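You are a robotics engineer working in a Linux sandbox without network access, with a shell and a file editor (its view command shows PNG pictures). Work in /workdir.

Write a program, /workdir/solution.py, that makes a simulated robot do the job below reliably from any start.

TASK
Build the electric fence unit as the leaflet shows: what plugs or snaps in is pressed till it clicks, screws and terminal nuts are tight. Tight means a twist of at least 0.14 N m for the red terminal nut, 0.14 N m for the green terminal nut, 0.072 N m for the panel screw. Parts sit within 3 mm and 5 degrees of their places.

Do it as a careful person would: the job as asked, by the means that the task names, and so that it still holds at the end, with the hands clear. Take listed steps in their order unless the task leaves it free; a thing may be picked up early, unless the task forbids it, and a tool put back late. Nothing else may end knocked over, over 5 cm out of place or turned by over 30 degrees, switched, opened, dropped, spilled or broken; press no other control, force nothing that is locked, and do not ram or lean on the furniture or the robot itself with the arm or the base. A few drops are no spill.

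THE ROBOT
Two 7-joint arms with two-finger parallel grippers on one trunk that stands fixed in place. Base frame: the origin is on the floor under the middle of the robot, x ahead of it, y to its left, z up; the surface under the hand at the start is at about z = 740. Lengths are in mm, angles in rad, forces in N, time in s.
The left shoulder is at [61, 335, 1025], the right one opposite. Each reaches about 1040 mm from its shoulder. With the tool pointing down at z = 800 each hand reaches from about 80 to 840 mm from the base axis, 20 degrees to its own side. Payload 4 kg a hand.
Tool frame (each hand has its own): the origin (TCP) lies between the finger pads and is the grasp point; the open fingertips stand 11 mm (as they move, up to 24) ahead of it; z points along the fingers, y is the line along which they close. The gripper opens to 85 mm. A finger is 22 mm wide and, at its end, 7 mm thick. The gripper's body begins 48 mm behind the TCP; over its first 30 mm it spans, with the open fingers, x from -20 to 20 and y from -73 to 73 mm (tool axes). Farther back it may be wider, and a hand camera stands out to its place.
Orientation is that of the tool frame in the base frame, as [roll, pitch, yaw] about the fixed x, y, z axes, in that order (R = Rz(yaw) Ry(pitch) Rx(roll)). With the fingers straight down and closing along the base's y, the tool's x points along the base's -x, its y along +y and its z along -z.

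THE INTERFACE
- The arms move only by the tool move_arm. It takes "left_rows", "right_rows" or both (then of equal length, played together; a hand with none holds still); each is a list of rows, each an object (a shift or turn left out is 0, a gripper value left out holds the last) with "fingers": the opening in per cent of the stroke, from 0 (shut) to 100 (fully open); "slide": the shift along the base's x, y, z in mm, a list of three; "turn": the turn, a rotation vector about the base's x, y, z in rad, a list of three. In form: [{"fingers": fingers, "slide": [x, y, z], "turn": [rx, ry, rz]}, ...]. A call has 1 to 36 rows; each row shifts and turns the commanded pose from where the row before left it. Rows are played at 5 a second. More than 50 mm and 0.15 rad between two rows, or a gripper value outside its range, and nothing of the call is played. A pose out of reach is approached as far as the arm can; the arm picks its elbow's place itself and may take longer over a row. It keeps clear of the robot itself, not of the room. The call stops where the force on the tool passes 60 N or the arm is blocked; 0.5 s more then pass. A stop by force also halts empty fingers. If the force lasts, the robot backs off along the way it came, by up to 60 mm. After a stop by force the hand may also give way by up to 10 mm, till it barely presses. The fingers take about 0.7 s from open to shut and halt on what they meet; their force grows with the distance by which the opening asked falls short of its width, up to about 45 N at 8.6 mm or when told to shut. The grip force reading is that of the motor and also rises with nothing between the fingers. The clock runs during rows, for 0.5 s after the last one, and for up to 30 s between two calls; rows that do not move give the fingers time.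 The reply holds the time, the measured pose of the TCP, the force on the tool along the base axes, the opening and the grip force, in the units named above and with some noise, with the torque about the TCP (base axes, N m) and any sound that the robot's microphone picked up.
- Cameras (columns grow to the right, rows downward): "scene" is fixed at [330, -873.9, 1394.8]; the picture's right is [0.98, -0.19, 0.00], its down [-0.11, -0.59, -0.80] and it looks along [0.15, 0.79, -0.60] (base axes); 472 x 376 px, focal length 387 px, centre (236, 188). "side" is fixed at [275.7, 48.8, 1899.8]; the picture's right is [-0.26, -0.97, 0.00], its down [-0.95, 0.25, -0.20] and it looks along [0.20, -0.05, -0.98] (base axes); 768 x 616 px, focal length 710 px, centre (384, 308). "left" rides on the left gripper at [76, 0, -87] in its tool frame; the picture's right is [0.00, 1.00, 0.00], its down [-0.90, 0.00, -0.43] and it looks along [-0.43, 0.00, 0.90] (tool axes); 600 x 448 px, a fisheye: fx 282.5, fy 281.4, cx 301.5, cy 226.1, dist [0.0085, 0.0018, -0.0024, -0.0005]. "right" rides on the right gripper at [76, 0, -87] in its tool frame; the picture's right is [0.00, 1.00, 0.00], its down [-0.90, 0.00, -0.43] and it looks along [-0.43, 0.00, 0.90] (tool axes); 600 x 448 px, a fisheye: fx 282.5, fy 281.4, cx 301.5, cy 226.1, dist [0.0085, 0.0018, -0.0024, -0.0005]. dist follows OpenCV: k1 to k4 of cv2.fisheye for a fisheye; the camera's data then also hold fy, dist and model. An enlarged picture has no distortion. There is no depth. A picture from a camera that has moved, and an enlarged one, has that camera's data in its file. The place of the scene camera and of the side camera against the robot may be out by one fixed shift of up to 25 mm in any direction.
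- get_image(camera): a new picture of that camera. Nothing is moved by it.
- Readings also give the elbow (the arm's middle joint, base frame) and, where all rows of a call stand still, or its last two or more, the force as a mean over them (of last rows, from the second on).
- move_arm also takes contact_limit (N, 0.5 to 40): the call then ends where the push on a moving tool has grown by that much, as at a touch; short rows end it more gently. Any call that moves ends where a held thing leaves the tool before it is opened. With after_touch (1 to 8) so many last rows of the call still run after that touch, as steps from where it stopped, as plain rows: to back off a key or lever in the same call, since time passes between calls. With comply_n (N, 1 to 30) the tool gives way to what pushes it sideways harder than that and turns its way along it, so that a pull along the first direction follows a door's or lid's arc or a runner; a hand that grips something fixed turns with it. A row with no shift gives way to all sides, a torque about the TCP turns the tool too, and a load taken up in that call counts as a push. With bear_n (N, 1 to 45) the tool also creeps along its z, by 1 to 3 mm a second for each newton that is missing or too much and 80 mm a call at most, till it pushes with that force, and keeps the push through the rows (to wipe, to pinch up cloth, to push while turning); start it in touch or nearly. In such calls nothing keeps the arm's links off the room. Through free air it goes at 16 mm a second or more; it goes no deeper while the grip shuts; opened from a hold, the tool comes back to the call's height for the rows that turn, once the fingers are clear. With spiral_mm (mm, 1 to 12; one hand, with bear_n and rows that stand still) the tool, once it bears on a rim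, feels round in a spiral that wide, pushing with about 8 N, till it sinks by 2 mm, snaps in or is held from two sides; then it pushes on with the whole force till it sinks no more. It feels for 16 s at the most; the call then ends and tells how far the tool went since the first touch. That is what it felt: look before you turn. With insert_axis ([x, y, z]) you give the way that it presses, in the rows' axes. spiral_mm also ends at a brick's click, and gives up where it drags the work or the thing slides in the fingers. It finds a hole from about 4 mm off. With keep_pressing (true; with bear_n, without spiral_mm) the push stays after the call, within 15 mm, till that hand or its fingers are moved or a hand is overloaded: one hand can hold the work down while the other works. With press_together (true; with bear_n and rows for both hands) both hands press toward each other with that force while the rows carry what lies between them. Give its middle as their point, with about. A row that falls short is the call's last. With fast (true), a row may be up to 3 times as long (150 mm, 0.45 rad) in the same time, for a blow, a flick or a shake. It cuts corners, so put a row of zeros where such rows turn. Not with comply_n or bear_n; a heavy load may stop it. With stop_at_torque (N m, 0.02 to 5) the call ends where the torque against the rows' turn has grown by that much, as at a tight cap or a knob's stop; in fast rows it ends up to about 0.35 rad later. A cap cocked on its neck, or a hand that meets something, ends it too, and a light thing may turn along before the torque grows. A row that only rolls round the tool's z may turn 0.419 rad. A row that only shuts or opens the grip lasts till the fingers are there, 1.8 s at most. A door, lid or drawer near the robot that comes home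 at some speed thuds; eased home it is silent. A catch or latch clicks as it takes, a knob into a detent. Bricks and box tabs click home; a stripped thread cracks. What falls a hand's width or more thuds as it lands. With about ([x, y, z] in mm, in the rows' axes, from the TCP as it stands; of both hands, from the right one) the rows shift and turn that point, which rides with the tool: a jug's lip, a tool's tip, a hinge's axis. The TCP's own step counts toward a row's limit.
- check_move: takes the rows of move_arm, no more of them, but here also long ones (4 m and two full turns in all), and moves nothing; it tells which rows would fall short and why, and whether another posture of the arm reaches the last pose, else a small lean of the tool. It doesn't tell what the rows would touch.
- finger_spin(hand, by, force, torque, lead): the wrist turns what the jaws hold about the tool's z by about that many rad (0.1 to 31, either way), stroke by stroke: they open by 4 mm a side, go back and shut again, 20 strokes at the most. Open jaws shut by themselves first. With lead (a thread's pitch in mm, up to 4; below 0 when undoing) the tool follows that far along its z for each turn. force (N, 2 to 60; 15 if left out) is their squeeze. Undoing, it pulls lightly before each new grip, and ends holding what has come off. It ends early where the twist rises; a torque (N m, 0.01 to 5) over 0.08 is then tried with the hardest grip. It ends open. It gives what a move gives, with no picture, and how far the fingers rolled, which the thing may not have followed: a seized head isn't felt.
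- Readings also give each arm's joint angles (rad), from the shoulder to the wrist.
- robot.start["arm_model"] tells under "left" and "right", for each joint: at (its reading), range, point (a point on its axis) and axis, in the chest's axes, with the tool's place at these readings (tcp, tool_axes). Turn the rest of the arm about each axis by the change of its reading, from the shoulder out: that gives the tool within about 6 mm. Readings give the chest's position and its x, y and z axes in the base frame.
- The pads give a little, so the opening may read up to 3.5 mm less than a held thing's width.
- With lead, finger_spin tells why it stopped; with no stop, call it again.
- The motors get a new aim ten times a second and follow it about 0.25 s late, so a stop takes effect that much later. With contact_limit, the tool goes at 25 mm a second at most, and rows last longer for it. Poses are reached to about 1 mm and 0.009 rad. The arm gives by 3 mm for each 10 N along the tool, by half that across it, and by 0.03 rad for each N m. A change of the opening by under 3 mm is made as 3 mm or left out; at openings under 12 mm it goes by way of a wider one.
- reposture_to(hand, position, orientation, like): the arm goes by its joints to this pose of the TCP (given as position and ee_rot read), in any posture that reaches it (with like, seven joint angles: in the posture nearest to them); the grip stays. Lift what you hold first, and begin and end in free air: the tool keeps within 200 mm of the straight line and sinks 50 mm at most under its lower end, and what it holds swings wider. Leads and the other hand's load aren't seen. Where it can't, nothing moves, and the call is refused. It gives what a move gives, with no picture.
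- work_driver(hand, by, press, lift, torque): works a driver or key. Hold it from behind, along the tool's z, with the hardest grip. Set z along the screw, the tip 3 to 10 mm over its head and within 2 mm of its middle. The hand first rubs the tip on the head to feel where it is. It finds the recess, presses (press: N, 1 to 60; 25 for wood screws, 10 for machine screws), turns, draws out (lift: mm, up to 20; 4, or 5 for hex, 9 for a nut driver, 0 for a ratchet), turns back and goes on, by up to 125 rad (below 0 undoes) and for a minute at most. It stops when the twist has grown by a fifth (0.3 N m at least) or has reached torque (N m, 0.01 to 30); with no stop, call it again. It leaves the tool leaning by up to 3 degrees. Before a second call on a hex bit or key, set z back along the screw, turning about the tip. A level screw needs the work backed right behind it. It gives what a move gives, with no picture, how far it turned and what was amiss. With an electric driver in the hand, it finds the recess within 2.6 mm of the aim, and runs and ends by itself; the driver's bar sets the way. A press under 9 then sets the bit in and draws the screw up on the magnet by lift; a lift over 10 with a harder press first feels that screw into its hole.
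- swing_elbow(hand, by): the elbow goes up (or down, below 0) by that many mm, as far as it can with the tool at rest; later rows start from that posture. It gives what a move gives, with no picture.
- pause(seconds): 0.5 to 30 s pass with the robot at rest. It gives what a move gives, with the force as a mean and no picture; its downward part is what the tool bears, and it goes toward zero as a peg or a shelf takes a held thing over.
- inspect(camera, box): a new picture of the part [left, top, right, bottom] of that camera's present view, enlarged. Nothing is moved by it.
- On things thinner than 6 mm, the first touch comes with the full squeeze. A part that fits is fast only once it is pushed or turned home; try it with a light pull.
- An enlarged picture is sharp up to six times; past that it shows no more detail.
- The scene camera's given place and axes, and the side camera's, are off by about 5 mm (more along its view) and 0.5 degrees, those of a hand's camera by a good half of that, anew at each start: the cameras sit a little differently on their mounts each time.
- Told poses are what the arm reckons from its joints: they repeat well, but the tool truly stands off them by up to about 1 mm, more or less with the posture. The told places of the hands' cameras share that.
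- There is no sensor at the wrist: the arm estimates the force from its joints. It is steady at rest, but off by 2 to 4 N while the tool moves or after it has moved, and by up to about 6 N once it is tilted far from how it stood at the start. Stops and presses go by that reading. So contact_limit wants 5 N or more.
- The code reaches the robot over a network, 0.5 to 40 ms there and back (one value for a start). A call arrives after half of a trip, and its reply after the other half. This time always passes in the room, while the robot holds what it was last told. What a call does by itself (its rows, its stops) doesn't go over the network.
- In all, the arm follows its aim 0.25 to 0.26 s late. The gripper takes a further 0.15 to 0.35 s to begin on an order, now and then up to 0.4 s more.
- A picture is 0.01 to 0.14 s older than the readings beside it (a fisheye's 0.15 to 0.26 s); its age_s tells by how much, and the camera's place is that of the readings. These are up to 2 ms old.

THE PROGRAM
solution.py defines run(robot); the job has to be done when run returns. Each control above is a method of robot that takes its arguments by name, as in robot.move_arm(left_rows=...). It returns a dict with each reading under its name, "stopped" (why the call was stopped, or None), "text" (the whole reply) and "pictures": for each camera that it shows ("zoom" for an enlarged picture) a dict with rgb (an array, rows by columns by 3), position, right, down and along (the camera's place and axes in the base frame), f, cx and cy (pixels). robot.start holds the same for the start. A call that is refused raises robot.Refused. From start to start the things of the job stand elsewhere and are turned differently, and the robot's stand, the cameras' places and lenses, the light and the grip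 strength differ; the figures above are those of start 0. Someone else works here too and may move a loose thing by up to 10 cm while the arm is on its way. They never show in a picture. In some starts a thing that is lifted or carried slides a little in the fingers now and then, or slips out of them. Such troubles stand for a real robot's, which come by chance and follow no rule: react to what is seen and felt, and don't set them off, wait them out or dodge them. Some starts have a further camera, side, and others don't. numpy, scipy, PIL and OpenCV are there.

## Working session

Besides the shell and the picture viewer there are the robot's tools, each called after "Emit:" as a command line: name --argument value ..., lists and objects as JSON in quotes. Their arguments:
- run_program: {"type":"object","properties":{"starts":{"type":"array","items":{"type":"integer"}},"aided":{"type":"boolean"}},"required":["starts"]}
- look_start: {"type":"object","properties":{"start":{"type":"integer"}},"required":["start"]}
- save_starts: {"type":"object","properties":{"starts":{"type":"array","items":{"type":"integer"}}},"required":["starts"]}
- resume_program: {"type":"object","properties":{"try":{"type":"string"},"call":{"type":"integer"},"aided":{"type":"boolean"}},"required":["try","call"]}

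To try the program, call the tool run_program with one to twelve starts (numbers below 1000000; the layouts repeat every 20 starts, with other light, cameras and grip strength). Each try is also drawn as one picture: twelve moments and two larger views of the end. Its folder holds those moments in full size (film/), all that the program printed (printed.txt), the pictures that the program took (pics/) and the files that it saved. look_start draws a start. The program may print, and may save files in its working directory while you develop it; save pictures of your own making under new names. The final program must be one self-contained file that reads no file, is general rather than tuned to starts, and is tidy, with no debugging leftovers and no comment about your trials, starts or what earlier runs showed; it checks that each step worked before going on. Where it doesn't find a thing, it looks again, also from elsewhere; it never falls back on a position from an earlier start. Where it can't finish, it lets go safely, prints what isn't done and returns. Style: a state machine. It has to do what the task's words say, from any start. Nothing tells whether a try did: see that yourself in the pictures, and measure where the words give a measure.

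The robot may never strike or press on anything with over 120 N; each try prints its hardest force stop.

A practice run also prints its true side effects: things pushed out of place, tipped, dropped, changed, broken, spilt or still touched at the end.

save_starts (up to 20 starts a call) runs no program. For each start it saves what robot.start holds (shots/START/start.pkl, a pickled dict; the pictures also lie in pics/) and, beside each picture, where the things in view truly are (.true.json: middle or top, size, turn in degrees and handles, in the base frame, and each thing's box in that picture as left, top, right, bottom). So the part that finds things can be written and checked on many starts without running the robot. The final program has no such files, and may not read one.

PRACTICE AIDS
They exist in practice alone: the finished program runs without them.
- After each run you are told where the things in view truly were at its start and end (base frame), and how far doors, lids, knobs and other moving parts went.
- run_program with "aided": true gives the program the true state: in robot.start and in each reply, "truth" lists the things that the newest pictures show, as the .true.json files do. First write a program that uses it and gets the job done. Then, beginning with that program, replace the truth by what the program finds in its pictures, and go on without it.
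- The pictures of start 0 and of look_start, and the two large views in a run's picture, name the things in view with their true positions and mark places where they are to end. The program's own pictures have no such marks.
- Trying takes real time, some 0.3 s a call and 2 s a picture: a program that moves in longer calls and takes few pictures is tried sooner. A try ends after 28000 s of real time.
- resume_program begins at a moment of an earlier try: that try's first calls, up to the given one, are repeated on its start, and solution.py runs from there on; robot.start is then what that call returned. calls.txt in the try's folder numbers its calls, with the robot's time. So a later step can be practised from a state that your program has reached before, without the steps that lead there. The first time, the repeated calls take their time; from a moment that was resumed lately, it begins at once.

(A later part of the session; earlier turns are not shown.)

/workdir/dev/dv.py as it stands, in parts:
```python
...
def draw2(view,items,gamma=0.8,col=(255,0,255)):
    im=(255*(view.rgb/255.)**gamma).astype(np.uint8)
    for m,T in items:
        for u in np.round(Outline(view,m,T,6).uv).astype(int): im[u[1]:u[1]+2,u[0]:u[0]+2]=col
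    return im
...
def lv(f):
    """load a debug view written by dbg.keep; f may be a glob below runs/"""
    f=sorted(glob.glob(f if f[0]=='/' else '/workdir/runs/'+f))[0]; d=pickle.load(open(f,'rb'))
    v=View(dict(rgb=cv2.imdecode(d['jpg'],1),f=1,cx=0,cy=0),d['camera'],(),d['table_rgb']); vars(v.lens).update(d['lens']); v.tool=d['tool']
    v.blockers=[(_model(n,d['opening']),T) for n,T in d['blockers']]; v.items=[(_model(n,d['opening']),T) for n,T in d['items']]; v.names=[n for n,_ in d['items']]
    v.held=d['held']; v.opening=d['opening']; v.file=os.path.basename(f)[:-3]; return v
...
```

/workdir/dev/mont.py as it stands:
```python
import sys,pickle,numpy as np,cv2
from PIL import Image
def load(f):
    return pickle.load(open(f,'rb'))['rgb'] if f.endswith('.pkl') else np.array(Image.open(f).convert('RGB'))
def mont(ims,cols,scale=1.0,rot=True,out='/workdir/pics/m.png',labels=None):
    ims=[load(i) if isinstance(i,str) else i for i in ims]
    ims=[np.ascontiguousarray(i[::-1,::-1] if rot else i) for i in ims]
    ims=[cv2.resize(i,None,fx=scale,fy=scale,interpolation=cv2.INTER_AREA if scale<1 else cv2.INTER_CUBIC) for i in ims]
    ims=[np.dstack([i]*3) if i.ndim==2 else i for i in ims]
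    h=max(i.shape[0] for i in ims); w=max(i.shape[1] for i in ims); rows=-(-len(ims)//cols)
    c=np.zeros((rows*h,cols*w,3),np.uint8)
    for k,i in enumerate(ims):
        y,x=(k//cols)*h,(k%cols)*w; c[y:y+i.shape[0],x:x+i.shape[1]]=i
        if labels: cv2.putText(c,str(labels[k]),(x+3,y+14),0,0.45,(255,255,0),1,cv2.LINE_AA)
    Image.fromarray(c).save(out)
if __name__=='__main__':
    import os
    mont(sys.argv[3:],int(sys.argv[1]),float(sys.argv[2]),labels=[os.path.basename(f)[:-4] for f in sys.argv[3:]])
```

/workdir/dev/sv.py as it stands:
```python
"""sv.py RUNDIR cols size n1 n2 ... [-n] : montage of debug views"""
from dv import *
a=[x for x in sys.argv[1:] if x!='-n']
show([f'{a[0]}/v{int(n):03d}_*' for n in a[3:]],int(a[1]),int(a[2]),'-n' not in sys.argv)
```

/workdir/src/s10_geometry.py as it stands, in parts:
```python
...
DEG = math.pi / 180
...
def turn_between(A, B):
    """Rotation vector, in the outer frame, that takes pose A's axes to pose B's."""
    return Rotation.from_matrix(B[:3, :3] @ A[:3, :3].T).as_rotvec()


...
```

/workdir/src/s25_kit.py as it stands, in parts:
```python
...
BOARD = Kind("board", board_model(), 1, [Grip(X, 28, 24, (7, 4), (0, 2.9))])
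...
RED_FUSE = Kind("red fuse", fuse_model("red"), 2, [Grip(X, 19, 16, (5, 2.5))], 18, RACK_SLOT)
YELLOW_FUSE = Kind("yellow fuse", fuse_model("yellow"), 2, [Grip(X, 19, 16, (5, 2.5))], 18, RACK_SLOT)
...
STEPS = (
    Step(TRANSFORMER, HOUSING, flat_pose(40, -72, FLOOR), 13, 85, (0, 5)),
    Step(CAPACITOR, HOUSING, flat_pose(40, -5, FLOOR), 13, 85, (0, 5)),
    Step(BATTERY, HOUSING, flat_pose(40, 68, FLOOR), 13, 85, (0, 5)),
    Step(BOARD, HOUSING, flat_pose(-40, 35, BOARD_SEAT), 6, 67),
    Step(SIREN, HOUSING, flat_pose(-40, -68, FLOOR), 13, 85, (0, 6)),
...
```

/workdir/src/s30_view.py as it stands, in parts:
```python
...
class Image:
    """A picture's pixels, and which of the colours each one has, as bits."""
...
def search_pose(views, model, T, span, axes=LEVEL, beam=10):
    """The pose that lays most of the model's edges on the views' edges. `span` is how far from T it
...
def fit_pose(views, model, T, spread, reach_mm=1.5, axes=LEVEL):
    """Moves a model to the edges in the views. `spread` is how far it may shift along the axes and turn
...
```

```bash
cd /workdir; dev/lg 030_start90 415 530 all | grep -v '^[0-9]* ==' | cut -c1-200 | sed -n 1,60p; ls runs/030_start90 | grep yellowfuse
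```

```text
415   sight [-0.29  0.43  0.11] -0.1 lean 0 0.94
415   holds 70 70 50
415   plan right direct  cost 0.8 grasp 0.0 19 lean [-0.1   0.03  0.  ] [-0. -0.  0.]
      ~418.4 r [ 515.  -313.7  824.3] F [-0.1 -1.   1.3] w 26.4 tw 1.5 q [-0.1  0.6 -0.1  1.8  0.1  0.7  1.4]
418   hidden 0.41
      ~419.7 r [ 515.3 -314.9  824.1] F [-0.7  0.7  2.4] w 26.4 tw 1.5 q [-0.1  0.6 -0.1  1.8  0.1  0.7  1.4]
      ~421.1 r [ 514.9 -314.1  824.6] F [-0.3 -1.3  1. ] w 26.4 tw 1.5 q [-0.1  0.6 -0.1  1.8  0.1  0.7  1.4]
      ~422.4 r [ 514.7 -314.2  824.5] F [ 0.1 -1.7  0.6] w 26.4 tw 1.5 q [-0.1  0.6 -0.1  1.8  0.1  0.7  1.4]
      ~425.1 r [ 515.3 -315.4  784.7] F [-1.   0.   1.8] w 26.4 tw 1.5 q [-0.   0.7 -0.1  1.8  0.1  0.6  1.4]
      ~426.2 r [ 515.2 -315.3  784.7] F [-1.   0.2  2.1] w 18.9 tw 1.5 q [-0.   0.7 -0.1  1.8  0.1  0.6  1.4]
      ~427.3 r [ 514.8 -315.5  804.9] F [ 0.1  0.1 -1.1] w 18.9 tw 1.5 q [-0.   0.7 -0.1  1.8  0.1  0.7  1.4]
      ~428.7 r [ 514.9 -315.   869.2] F [ 1.  -0.9 -1.3] w 18.9 tw 1.5 q [-0.1  0.5 -0.1  1.7  0.1  0.8  1.5]
      ~431.6 r [650.8 -60.  868.7] F [-0.7  0.   0.8] w 18.9 tw 1.1 q [ 0.4  1.  -0.1  0.9  0.1  1.3  1.1]
      ~433.3 r [651.  -59.9 842. ] F [ 0.2 -0.1  2.4] w 18.9 tw 1.1 q [ 0.4  1.  -0.1  0.9  0.1  1.2  1.1]
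      ~434.1 r [651.  -59.9 842.5] F [0.1 0.1 2.6] w 18.9 tw 1.1 q [ 0.4  1.  -0.1  0.9  0.1  1.2  1.1]
434   in hand [ 0.65  0.18 -0.61] raw -2.9 [ 1.44 -0.09 -0.41] 0.98 0.98
434   parent [ 0.5  -0.11 -0.85] 0.06 0.9
      ~435.9 r [650.  -59.3 842.5] F [-0.1  0.2 -0.1] w 18.9 tw 1.1 q [ 0.4  1.  -0.1  0.9  0.1  1.3  1.1]
      ~437.2 r [651.4 -58.8 842. ] F [0.5 1.  1.5] w 18.9 tw 1.1 q [ 0.4  1.  -0.1  0.9  0.1  1.3  1.1]
      ~438.5 r [650.4 -59.7 843.2] F [-2.5 -0.8  1.6] w 18.9 tw 1.1 q [ 0.4  1.  -0.1  0.9  0.1  1.3  1.1]
      ~442.0 r [650.7 -58.6 814. ] F [-0.2  0.6  2.8] w 18.9 tw 1.1 q [ 0.4  1.  -0.1  0.9  0.1  1.2  1.1] {'stopped': "stopped in row 15 (right hand): the force on the tool changed by as much as was 
442   touch 6.9 False
      ~443.7 r [650.9 -58.6 812.9] F [-5.4 -1.  17.9] w 18.9 tw 1.1 q [ 0.4  1.  -0.1  0.9  0.1  1.2  1.1]
444   pressed 0 5.8 0 [0.29 0.69 5.79]
      ~445.1 r [650.8 -59.5 829.5] F [-0.5 -1.3 -1.3] w 18.9 tw 1.1 q [ 0.4  1.  -0.1  0.9  0.1  1.2  1.1]
      ~445.8 r [650.7 -59.5 829.6] F [-0.5 -1.4 -1.3] w 18.9 tw 1.1 q [ 0.4  1.  -0.1  0.9  0.1  1.2  1.1]
446   in hand [-0.   -0.27 -0.34] raw -2.3 [ 0.11 -0.04 -0.08] 0.98 0.98
446   parent [-0.25  0.02 -0.54] 0.02 0.9
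      ~448.9 r [650.8 -58.5 813.6] F [ 0.2 -0.9  2.3] w 18.9 tw 1.1 q [ 0.4  1.  -0.1  0.9  0.1  1.2  1.1] {'stopped': "stopped in row 11 (right hand): the force on the tool changed by as much as was 
449   touch 5.8 False
      ~450.7 r [651.2 -57.9 812.5] F [-5.7 -3.3 17.7] w 18.9 tw 1.1 q [ 0.4  1.  -0.1  0.9  0.1  1.2  1.1]
451   pressed 0 4.7 0 [0.89 1.03 4.73]
      ~467.4 r [650.8 -56.7 810.9] F [-3.6 -6.7 10.7] w 18.9 tw 1.1 q [ 0.4  1.1 -0.1  0.9  0.1  1.2  1.1] {'the right tool went since the first touch': [-0.2, 1.2, -1.6]}
      ~469.1 r [651.1 -54.9 809.9] F [-5.7 -5.8 17.9] w 18.9 tw 1.1 q [ 0.4  1.  -0.1  0.9  0.1  1.2  1.1]
469   pressed 2.5 2.1 0 [0.79 4.03 2.13]
      ~470.8 r [651.5 -53.8 805.9] F [-7.2 -7.6 26.9] w 18.9 tw 1.1 q [ 0.4  1.1 -0.1  0.9  0.1  1.2  1.1]
471   pressed 28 -1.9 0 [ 1.19  5.13 -1.87]
      ~472.5 r [651.4 -53.8 805.1] F [-12.   -8.7  35.8] w 18.9 tw 1.1 q [ 0.4  1.1 -0.1  0.9  0.1  1.2  1.1]
472   pressed 36 -2.7 0 [ 1.09  5.13 -2.67]
      ~473.2 r [651.4 -53.8 805.1] F [-12.2  -8.8  35.8] w 18.9 tw 1.1 q [ 0.4  1.1 -0.1  0.9  0.1  1.2  1.1]
473   in hand [0.18 1.42 4.7 ] raw 6.6 [-0.03  0.29  0.38] 0.97 0.0
473   beside [1.48 6.59 1.49] 0.1 0.97
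      ~475.0 r [651.  -52.5 818.9] F [-1.5 -0.8 -1.4] w 18.9 tw 1.1 q [ 0.4  1.  -0.1  0.9  0.1  1.2  1.1]
      ~475.7 r [651.1 -52.6 818.7] F [-1.4 -0.4 -1.5] w 18.9 tw 1.1 q [ 0.4  1.  -0.1  0.9  0.1  1.2  1.1]
476   in hand [0.97 4.36 4.66] raw 5.1 [ 2.31 -0.67  2.58] 0.76 0.68
476   parent [ 1.27 -4.41  0.89] 2.19 0.53
      ~477.5 r [647.8 -58.2 817.7] F [-2.4 13.4 -2. ] w 19.2 tw 1.1 q [ 0.4  1.  -0.1  0.9  0.1  1.2  1.1]
      ~478.8 r [649.3 -61.9 817.2] F [-5.5 18.7 -2.8] w 19.2 tw 1.1 q [ 0.4  1.  -0.1  0.9  0.1  1.2  1.1]
      ~480.1 r [649.5 -63.5 817.7] F [-6.6 24.8 -5.7] w 18.9 tw 1.1 q [ 0.4  1.  -0.1  0.9  0.1  1.2  1.1]
      ~482.9 r [661.5 -90.4 809.3] F [-0.6  0.6  1.7] w 18.9 tw 1.1 q [ 0.4  1.1 -0.1  0.9  0.2  1.2  1.1] {'stopped': "stopped in row 11 (right hand): the force on the tool changed by as much as was 
483   touch 9.3 False
      ~484.7 r [662.  -88.5 809.3] F [-4.3  0.  17.5] w 18.9 tw 1.1 q [ 0.4  1.1 -0.1  0.9  0.2  1.2  1.1]
485   pressed 0 9.3 0 [ 10.09 -20.12   9.25]
      ~501.4 r [664.6 -89.7 809.3] F [-1.3  1.5  6.6] w 18.9 tw 1.1 q [ 0.4  1.1 -0.1  0.9  0.2  1.2  1.1] {'the right tool went since the first touch': [2.6, -1.3, 0.1]}
      ~503.1 r [665.4 -89.9 809.1] F [-2.4  0.9 17.5] w 18.9 tw 1.1 q [ 0.4  1.1 -0.1  0.9  0.2  1.2  1.1]
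503   pressed 2.5 9.1 0 [ 13.49 -21.52   9.05]
      ~519.8 r [659.4 -86.6 809.6] F [-1.2 -2.4  9.8] w 18.9 tw 1.1 q [ 0.4  1.1 -0.1  0.9  0.2  1.2  1. ] {'the right tool went since the first touch': [-6.1, 3.4, 0.5]}
      ~521.5 r [661.  -85.4 809.6] F [-2.5 -1.9 18. ] w 18.9 tw 1.1 q [ 0.4  1.1 -0.1  0.9  0.2  1.2  1. ]
522   pressed 5.0 9.6 0 [  9.09 -17.02   9.55]
      ~522.9 r [657.8 -85.3 822. ] F [ 0.1 -3.  -2.1] w 18.9 tw 1.1 q [ 0.4  1.  -0.1  0.9  0.2  1.3  1. ]
v107_sight_yellowfuse.vw
v108_hidden_yellowfuse.vw
v109_held_yellowfuse.vw
v110_parent_yellowfuse.vw
v111_parent_yellowfuse.vw
v112_held_yellowfuse.vw
v113_parent_yellowfuse.vw
v114_parent_yellowfuse.vw
v115_held_yellowfuse.vw
v116_held_yellowfuse.vw
v117_parent_yellowfuse.vw
v118_parent_yellowfuse.vw
v119_held_yellowfuse.vw
v120_parent_yellowfuse.vw
v121_parent_yellowfuse.vw
v122_parent_yellowfuse.vw
v123_parent_yellowfuse.vw
v124_verify_yellowfuse.vw
```

```bash
cd /workdir; python3 dev/sv.py 030_start90 4 440 109 111 112 114 115 116 118 119 121 124 2>&1 | tail -3
```

```text
(no output)
```

View /workdir/pics/m.png

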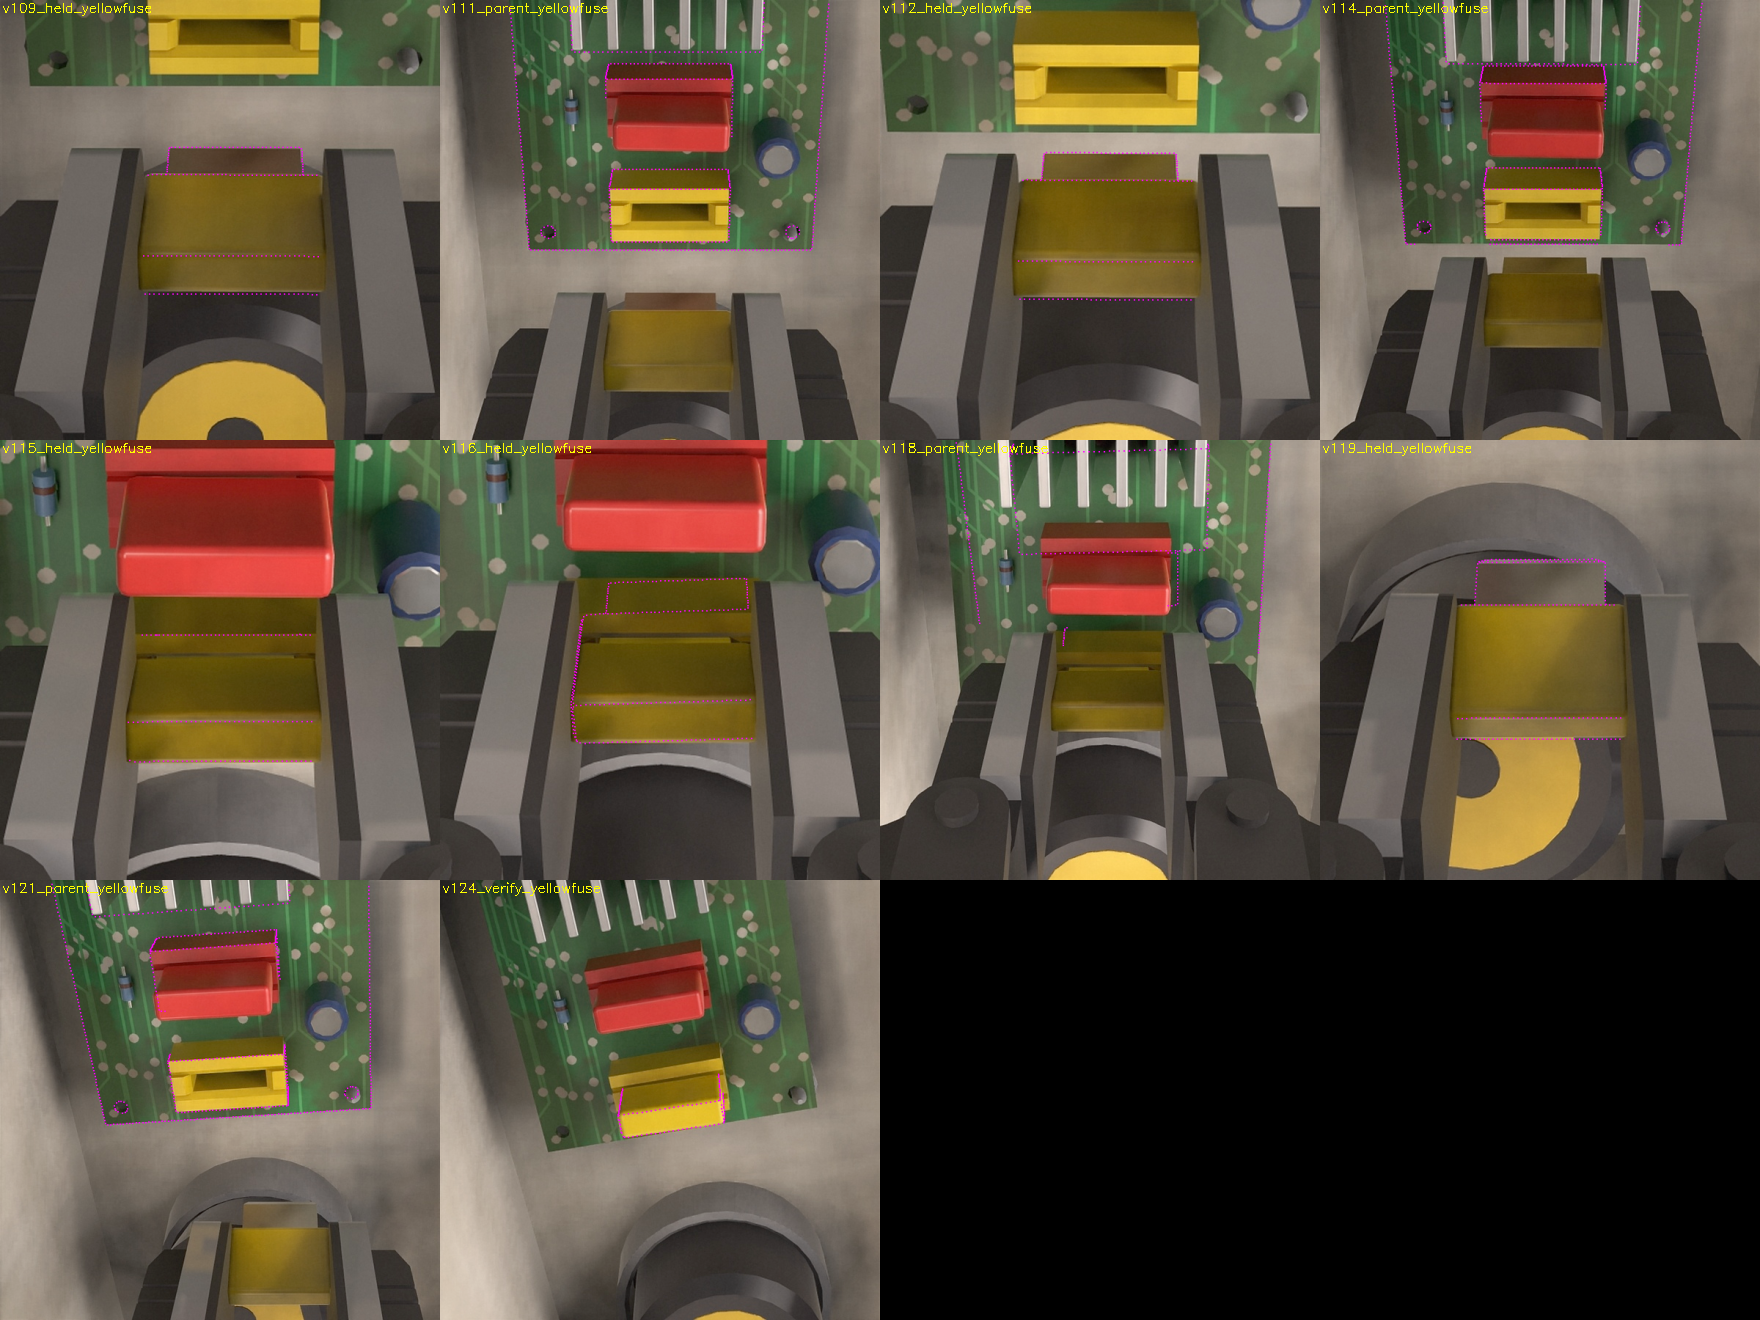

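```bash
cd /workdir; cat dev/dv.py | head -80; grep -n "def fit_in_hand" -A32 src/s50_find.py
```

```text
"""dev loader: exec the src modules, plus drawing helpers"""
import glob,pickle,sys,os
sys.path.insert(0,'/workdir/dev')
for f in sorted(glob.glob('/workdir/src/s*.py')):
    exec(compile(open(f).read(),f,'exec'),globals())
from mont import mont
View.rgb=property(lambda v:v.image.rgb)
np.set_printoptions(precision=2,suppress=True,linewidth=200)
_a=0.445
MOUNT0=np.eye(4); MOUNT0[:3,:3]=np.array([[0,1,0],[-np.cos(_a),0,-np.sin(_a)],[-np.sin(_a),0,np.cos(_a)]]).T; MOUNT0[:3,3]=(76.3,0,-87.4)
def told(p):
    T=np.eye(4); T[:3,:3]=Rotation.from_matrix(np.stack([p['right'],p['down'],p['along']],1)).as_matrix(); T[:3,3]=p['position']; return T
def draw(view,items,up=1,gamma=0.8,crop=None):
    im=(255*(view.rgb/255.)**gamma).astype(np.uint8)
    if up!=1: im=cv2.resize(im,None,fx=up,fy=up,interpolation=cv2.INTER_CUBIC)
    allu=[]
    for model,T in items:
        o=Outline(view,model,T,3.0/up*1.5)
        for u in o.uv:
            q=np.round((u+0.5)*up-0.5).astype(int); im[q[1],q[0]]=(255,0,255)
        allu.append((o.uv+.5)*up)
    if crop is not None and len(np.vstack(allu)):
        u=np.vstack(allu); c=(u.min(0)+u.max(0))/2; x,y=np.clip(c-crop/2,0,np.array(im.shape[1::-1])-crop).astype(int); im=im[y:y+crop,x:x+crop]
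    return im
def mount(pos,rv):
    M=pose(turn=np.array(rv)/1000)@MOUNT0; M[:3,3]=pos; return M
M0={'right':mount((75.7,0.8,-88.2),(-2.97,1.84,1.56)),'left':mount((75.6,0,-87.9),(-1.8,1.7,1.7))}
def v6(n,h):
    p=pickle.load(open(f'/workdir/runs/006_start0/{n}.pkl','rb')); tool=told(p)@inverse(MOUNT0)
    tool[:3,3]-={'right':(-.35,-.4,.3),'left':(-.75,-.8,-.45)}[h]
    return View(p,tool@M0[h])
def ortho_grid(v,T,hx,hy,z,res,step):
    X,Y=np.meshgrid(np.arange(hx,-hx,-res),np.arange(hy,-hy,-res),indexing='ij')
    im=sample(v.rgb,v.project(carry(T,np.stack([X,Y,0*X+z],-1)))).astype(np.uint8).copy()
    for a in np.arange(-(hx//step)*step,hx,step):
        r=min(int((hx-a)/res),len(im)-1); im[r,::5]=(255,0,255); cv2.putText(im,f'{a:g}',(0,r),0,0.35,(0,0,255))
    for a in np.arange(-(hy//step)*step,hy,step):
        c=min(int((hy-a)/res),im.shape[1]-1); im[::5,c]=(255,0,255); cv2.putText(im,f'{a:g}',(c,10),0,0.35,(0,0,255))
    return im
def ldpk(f):
    rgb,lens,cam,tool,Ts=pickle.load(open(f if f[0]=='/' else '/workdir/runs/'+f+'.pk','rb'))
    v=View(dict(rgb=rgb,f=1,cx=0,cy=0),cam); vars(v.lens).update(lens); v.tool=tool; v.Ts=Ts; return v
def draw2(view,items,gamma=0.8,col=(255,0,255)):
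    im=(255*(view.rgb/255.)**gamma).astype(np.uint8)
    for m,T in items:
        for u in np.round(Outline(view,m,T,6).uv).astype(int): im[u[1]:u[1]+2,u[0]:u[0]+2]=col
    return im
def truth(s):
    import json
    out={}
    for f in glob.glob(f'/workdir/shots/{s%20}/pics/*.true.json'):
        d=json.load(open(f))
        for t in d['things']: out[(t['name'],*t['centre'])]=t
    return list(out.values())
def housing_of(s):
    t=[t for t in truth(s) if t['name'].endswith('fuse')][0]
    return flat_pose(t['centre'][0]+175,t['centre'][1]+(225 if t['name'][0]=='r' else 265),740)
def ldvw(f):
    d=pickle.load(open(f if f[0]=='/' else '/workdir/runs/'+f+'.vw','rb'))
    rgb=cv2.imdecode(d['png'],1); t=table_colour(rgb)
    v=View(dict(rgb=rgb,f=1,cx=0,cy=0),d['camera'],(),TABLE_RGB if t is None else t); vars(v.lens).update(d['lens']); v.tool=d['tool']; v.handname=d['hand']; v.extra=d
    v.blockers=[(gripper_model(d['opening'],False),v.tool)]
    return v

PAL={'table':(0,70,50),'wood':(110,80,40),'metal':(120,120,200),'white':(200,200,200),'grey':(255,255,255),'black':(0,0,0),'red':(255,0,0),'gold':(150,150,0),'orange':(255,120,0),'amber':(255,190,0),'yellow':(255,255,0),'green':(0,255,0),'blue':(0,80,255)}
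def classes(v):
    im=np.zeros_like(v.rgb); im[:]=(255,0,255)
    for k in ('wood','metal','white','grey','black','table','red','gold','orange','amber','yellow','green','blue'): im[v.mask(k)]=PAL[k]
    return im

KINDS={k.name:k for k in list(globals().values()) if isinstance(k,Kind)}
def _model(n,opening): return KINDS[n].model if n in KINDS else RACK if n=='rack' else EMPTY_HOUSING if n=='empty' else gripper_model(round(opening),False)
def lv(f):
    """load a debug view written by dbg.keep; f may be a glob below runs/"""
    f=sorted(glob.glob(f if f[0]=='/' else '/workdir/runs/'+f))[0]; d=pickle.load(open(f,'rb'))
    v=View(dict(rgb=cv2.imdecode(d['jpg'],1),f=1,cx=0,cy=0),d['camera'],(),d['table_rgb']); vars(v.lens).update(d['lens']); v.tool=d['tool']
    v.blockers=[(_model(n,d['opening']),T) for n,T in d['blockers']]; v.items=[(_model(n,d['opening']),T) for n,T in d['items']]; v.names=[n for n,_ in d['items']]
    v.held=d['held']; v.opening=d['opening']; v.file=os.path.basename(f)[:-3]; return v
def show(files,cols=3,size=420,overlay=True,out='/workdir/pics/m.png'):
    import PIL.Image
224:def fit_in_hand(view, kind, T):
225-    """The pose of a held part that is thought to be at T, and the share of its edges that shows there. Between
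226-    the pads it can slide and swivel. One camera tells little of how far off a small part is, so that is weighed
227-    against where it was gripped, and where its weight would have drawn it."""
228-    model, pads = kind.model, view.tool[:3, [2, 0, 1]]
229-    fits = [fit_pose([view], model, search_pose([view], model, T, span, pads), (2, 2, 1, 0.02, 0.015, swivel), axes=pads)
230-            for span, swivel in (((1.5, 3, 1.5, 0), 0.02), ((10, 7, 0, 0.2), 0.05))]
231-    found, share = fits[int(fits[1][1] > fits[0][1] + 0.07)]
232-    middle = carry(found, model.middle)
233-    blur = 0.2 * np.linalg.norm(middle - view.eye) / np.sort(kind.size)[1]
234-    farther = np.linspace(-8, 8, 161)[:, None] * unit(middle - view.eye)
235-    slide = middle + farther - carry(T, model.middle)
236-    aside, down = np.linalg.norm(slide[:, :2], axis=1), slide[:, 2]
237-    doubt = ((farther ** 2).sum(1) / blur ** 2 + np.minimum((aside / 0.9) ** 2, 7 + (aside / 4) ** 2)
238-             + np.minimum((down / 0.6) ** 2, 5 + (down / 5) ** 2))
239-    #D note('  in hand', slide[doubt.argmin()], 'raw', round(slide[80, 2], 1), turn_between(T, found) / DEG, round(fits[0][1], 2), round(fits[1][1], 2))
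240-    return shifted(found, farther[doubt.argmin()]), share
```

```bash
cd /workdir; cat > dev/x18.py <<'E'
from dv import *
import PIL.Image
B=lv('030_start90/v114_*').items[0][1]
print(B[:3,3])
ims=[]
for n in (112,115,116,117,118):
    v=lv(f'030_start90/v{n}_*'); v.blockers=v.blockers[-1:]
    seat=B@STEPS[7].seat
    im=draw2(v,[(BOARD.model,B),(RED_FUSE.model,B@STEPS[6].seat),(YELLOW_FUSE.model,seat)])
    T=search_pose([v],BOARD.model,B,(6,8,0,0.03)); T,s=fit_pose([v],BOARD.model,T,(3,3,5,0.1,0.1,0.03))
    print(n,(T-B)[:3,3],turn_between(B,T)/DEG,s, v.tool[:3,3])
    ims.append(cv2.resize(im,(620,620)))
PIL.Image.fromarray(np.vstack([np.hstack(ims[:3]),np.hstack(ims[3:]+ims[:1])])).save('pics/m.png')
E
PYTHONPATH=dev python3 dev/x18.py
```

```text
Traceback (most recent call last):
  File "/workdir/dev/x18.py", line 1, in <module>
    from dv import *
  File "/workdir/dev/dv.py", line 5, in <module>
    exec(compile(open(f).read(),f,'exec'),globals())
    ~~~~^^^^^^^^^^^^^^^^^^^^^^^^^^^^^^^^^^^^^^^^^^^^
  File "/workdir/src/s00_head.py", line 7, in <module>
    import cv2
ModuleNotFoundError: No module named 'cv2'
```

View /workdir/pics/m.png

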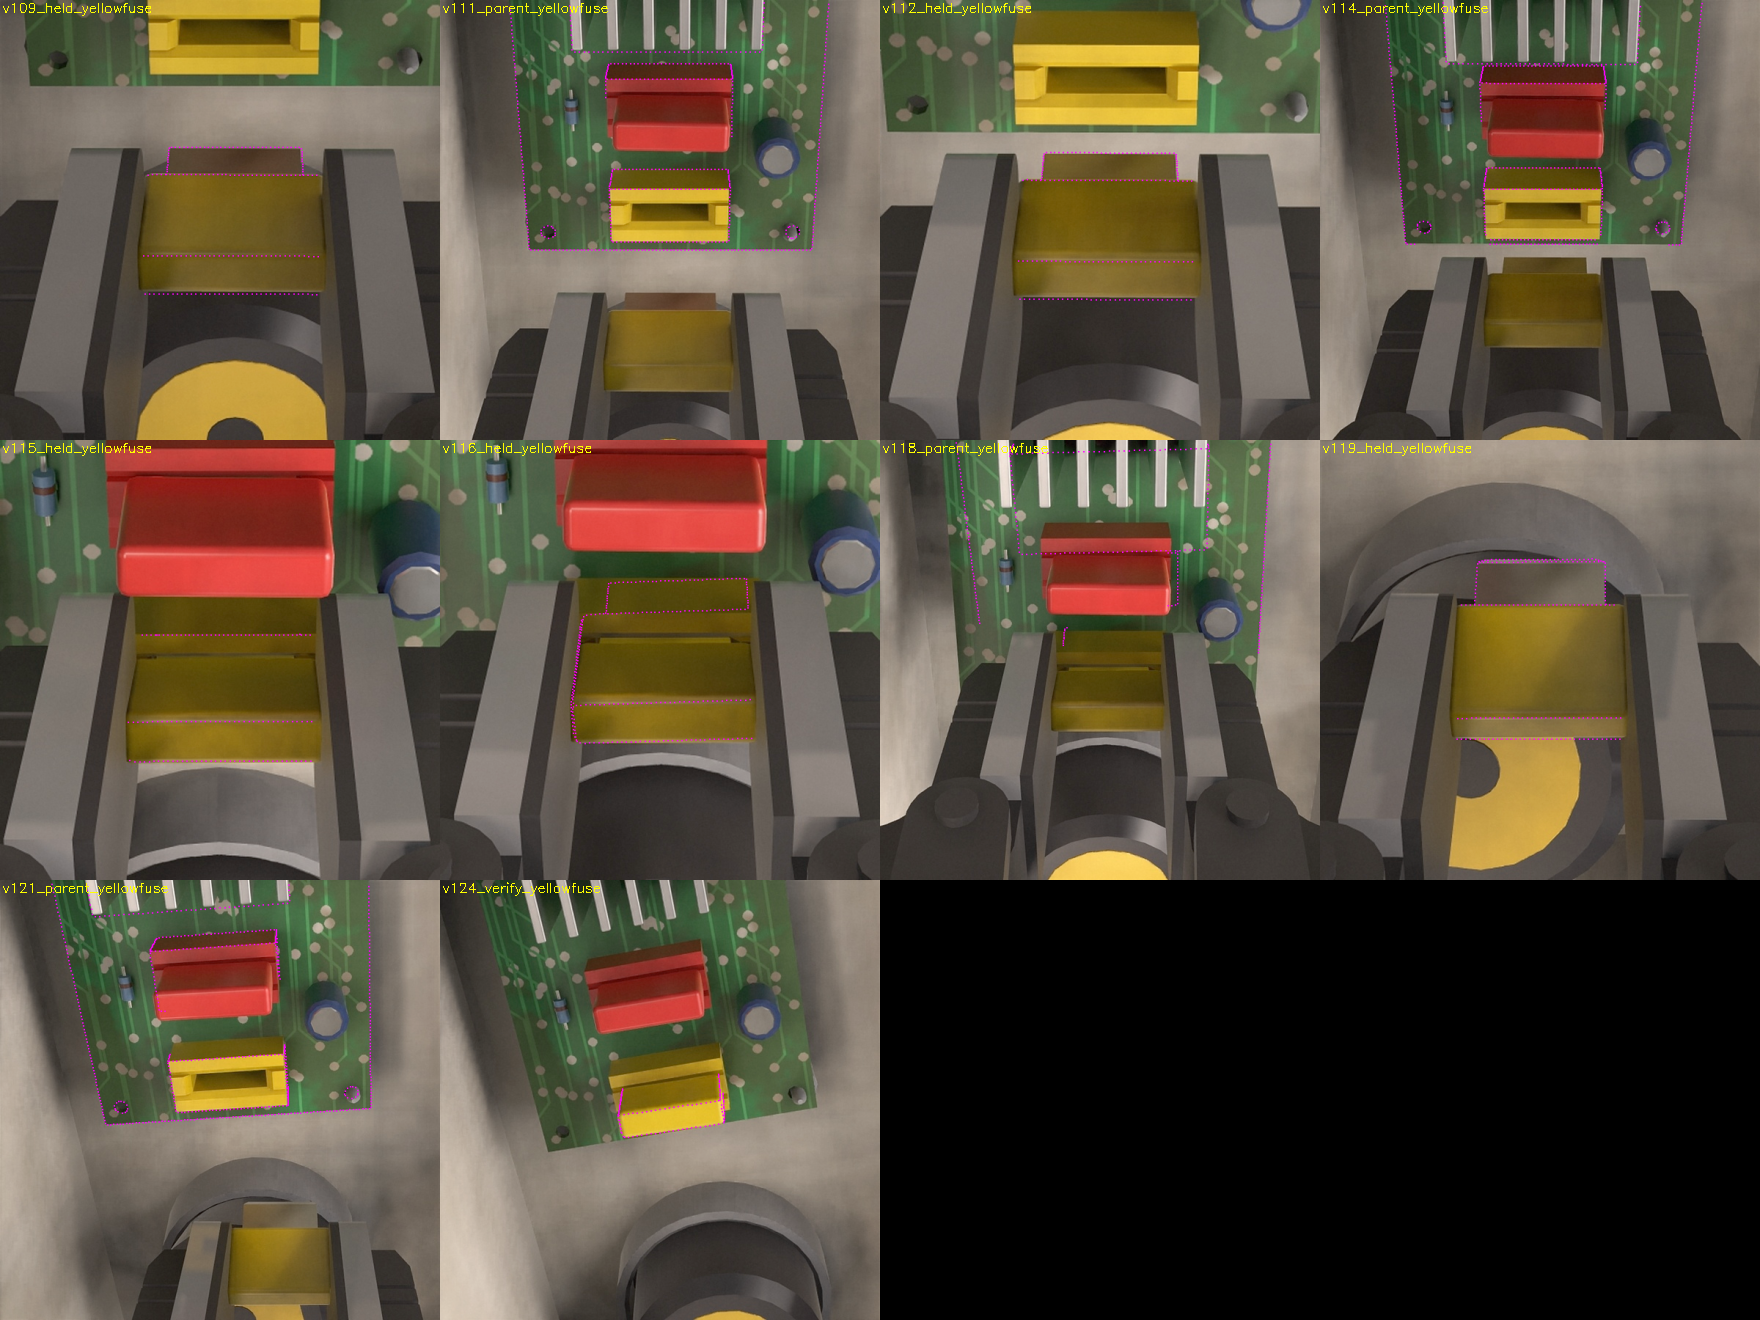

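```bash
cd /workdir; python3 dev/x18.py
```

```text
[650.55 -15.92 767.46]
112 [ 0.21 -0.77 -1.53] [-0.26  0.78 -0.51] 0.9641148325358851 [650.7 -59.5 829.6]
115 [ 0.77  0.64 -2.26] [-1.33 -0.19  0.1 ] 0.8054298642533937 [651.4 -53.8 805.1]
116 [ 0.4  -4.07  3.38] [-0.09 -0.54  0.18] 0.5462962962962963 [651.1 -52.6 818.7]
117 [ 1.2  -4.42  2.06] [-1.37 -0.33  1.26] 0.4965753424657534 [651.1 -52.6 818.7]
118 [ 0.71 -5.5   1.06] [-0.68 -0.41 -1.36] 0.5198412698412699 [651.1 -52.6 818.7]
```

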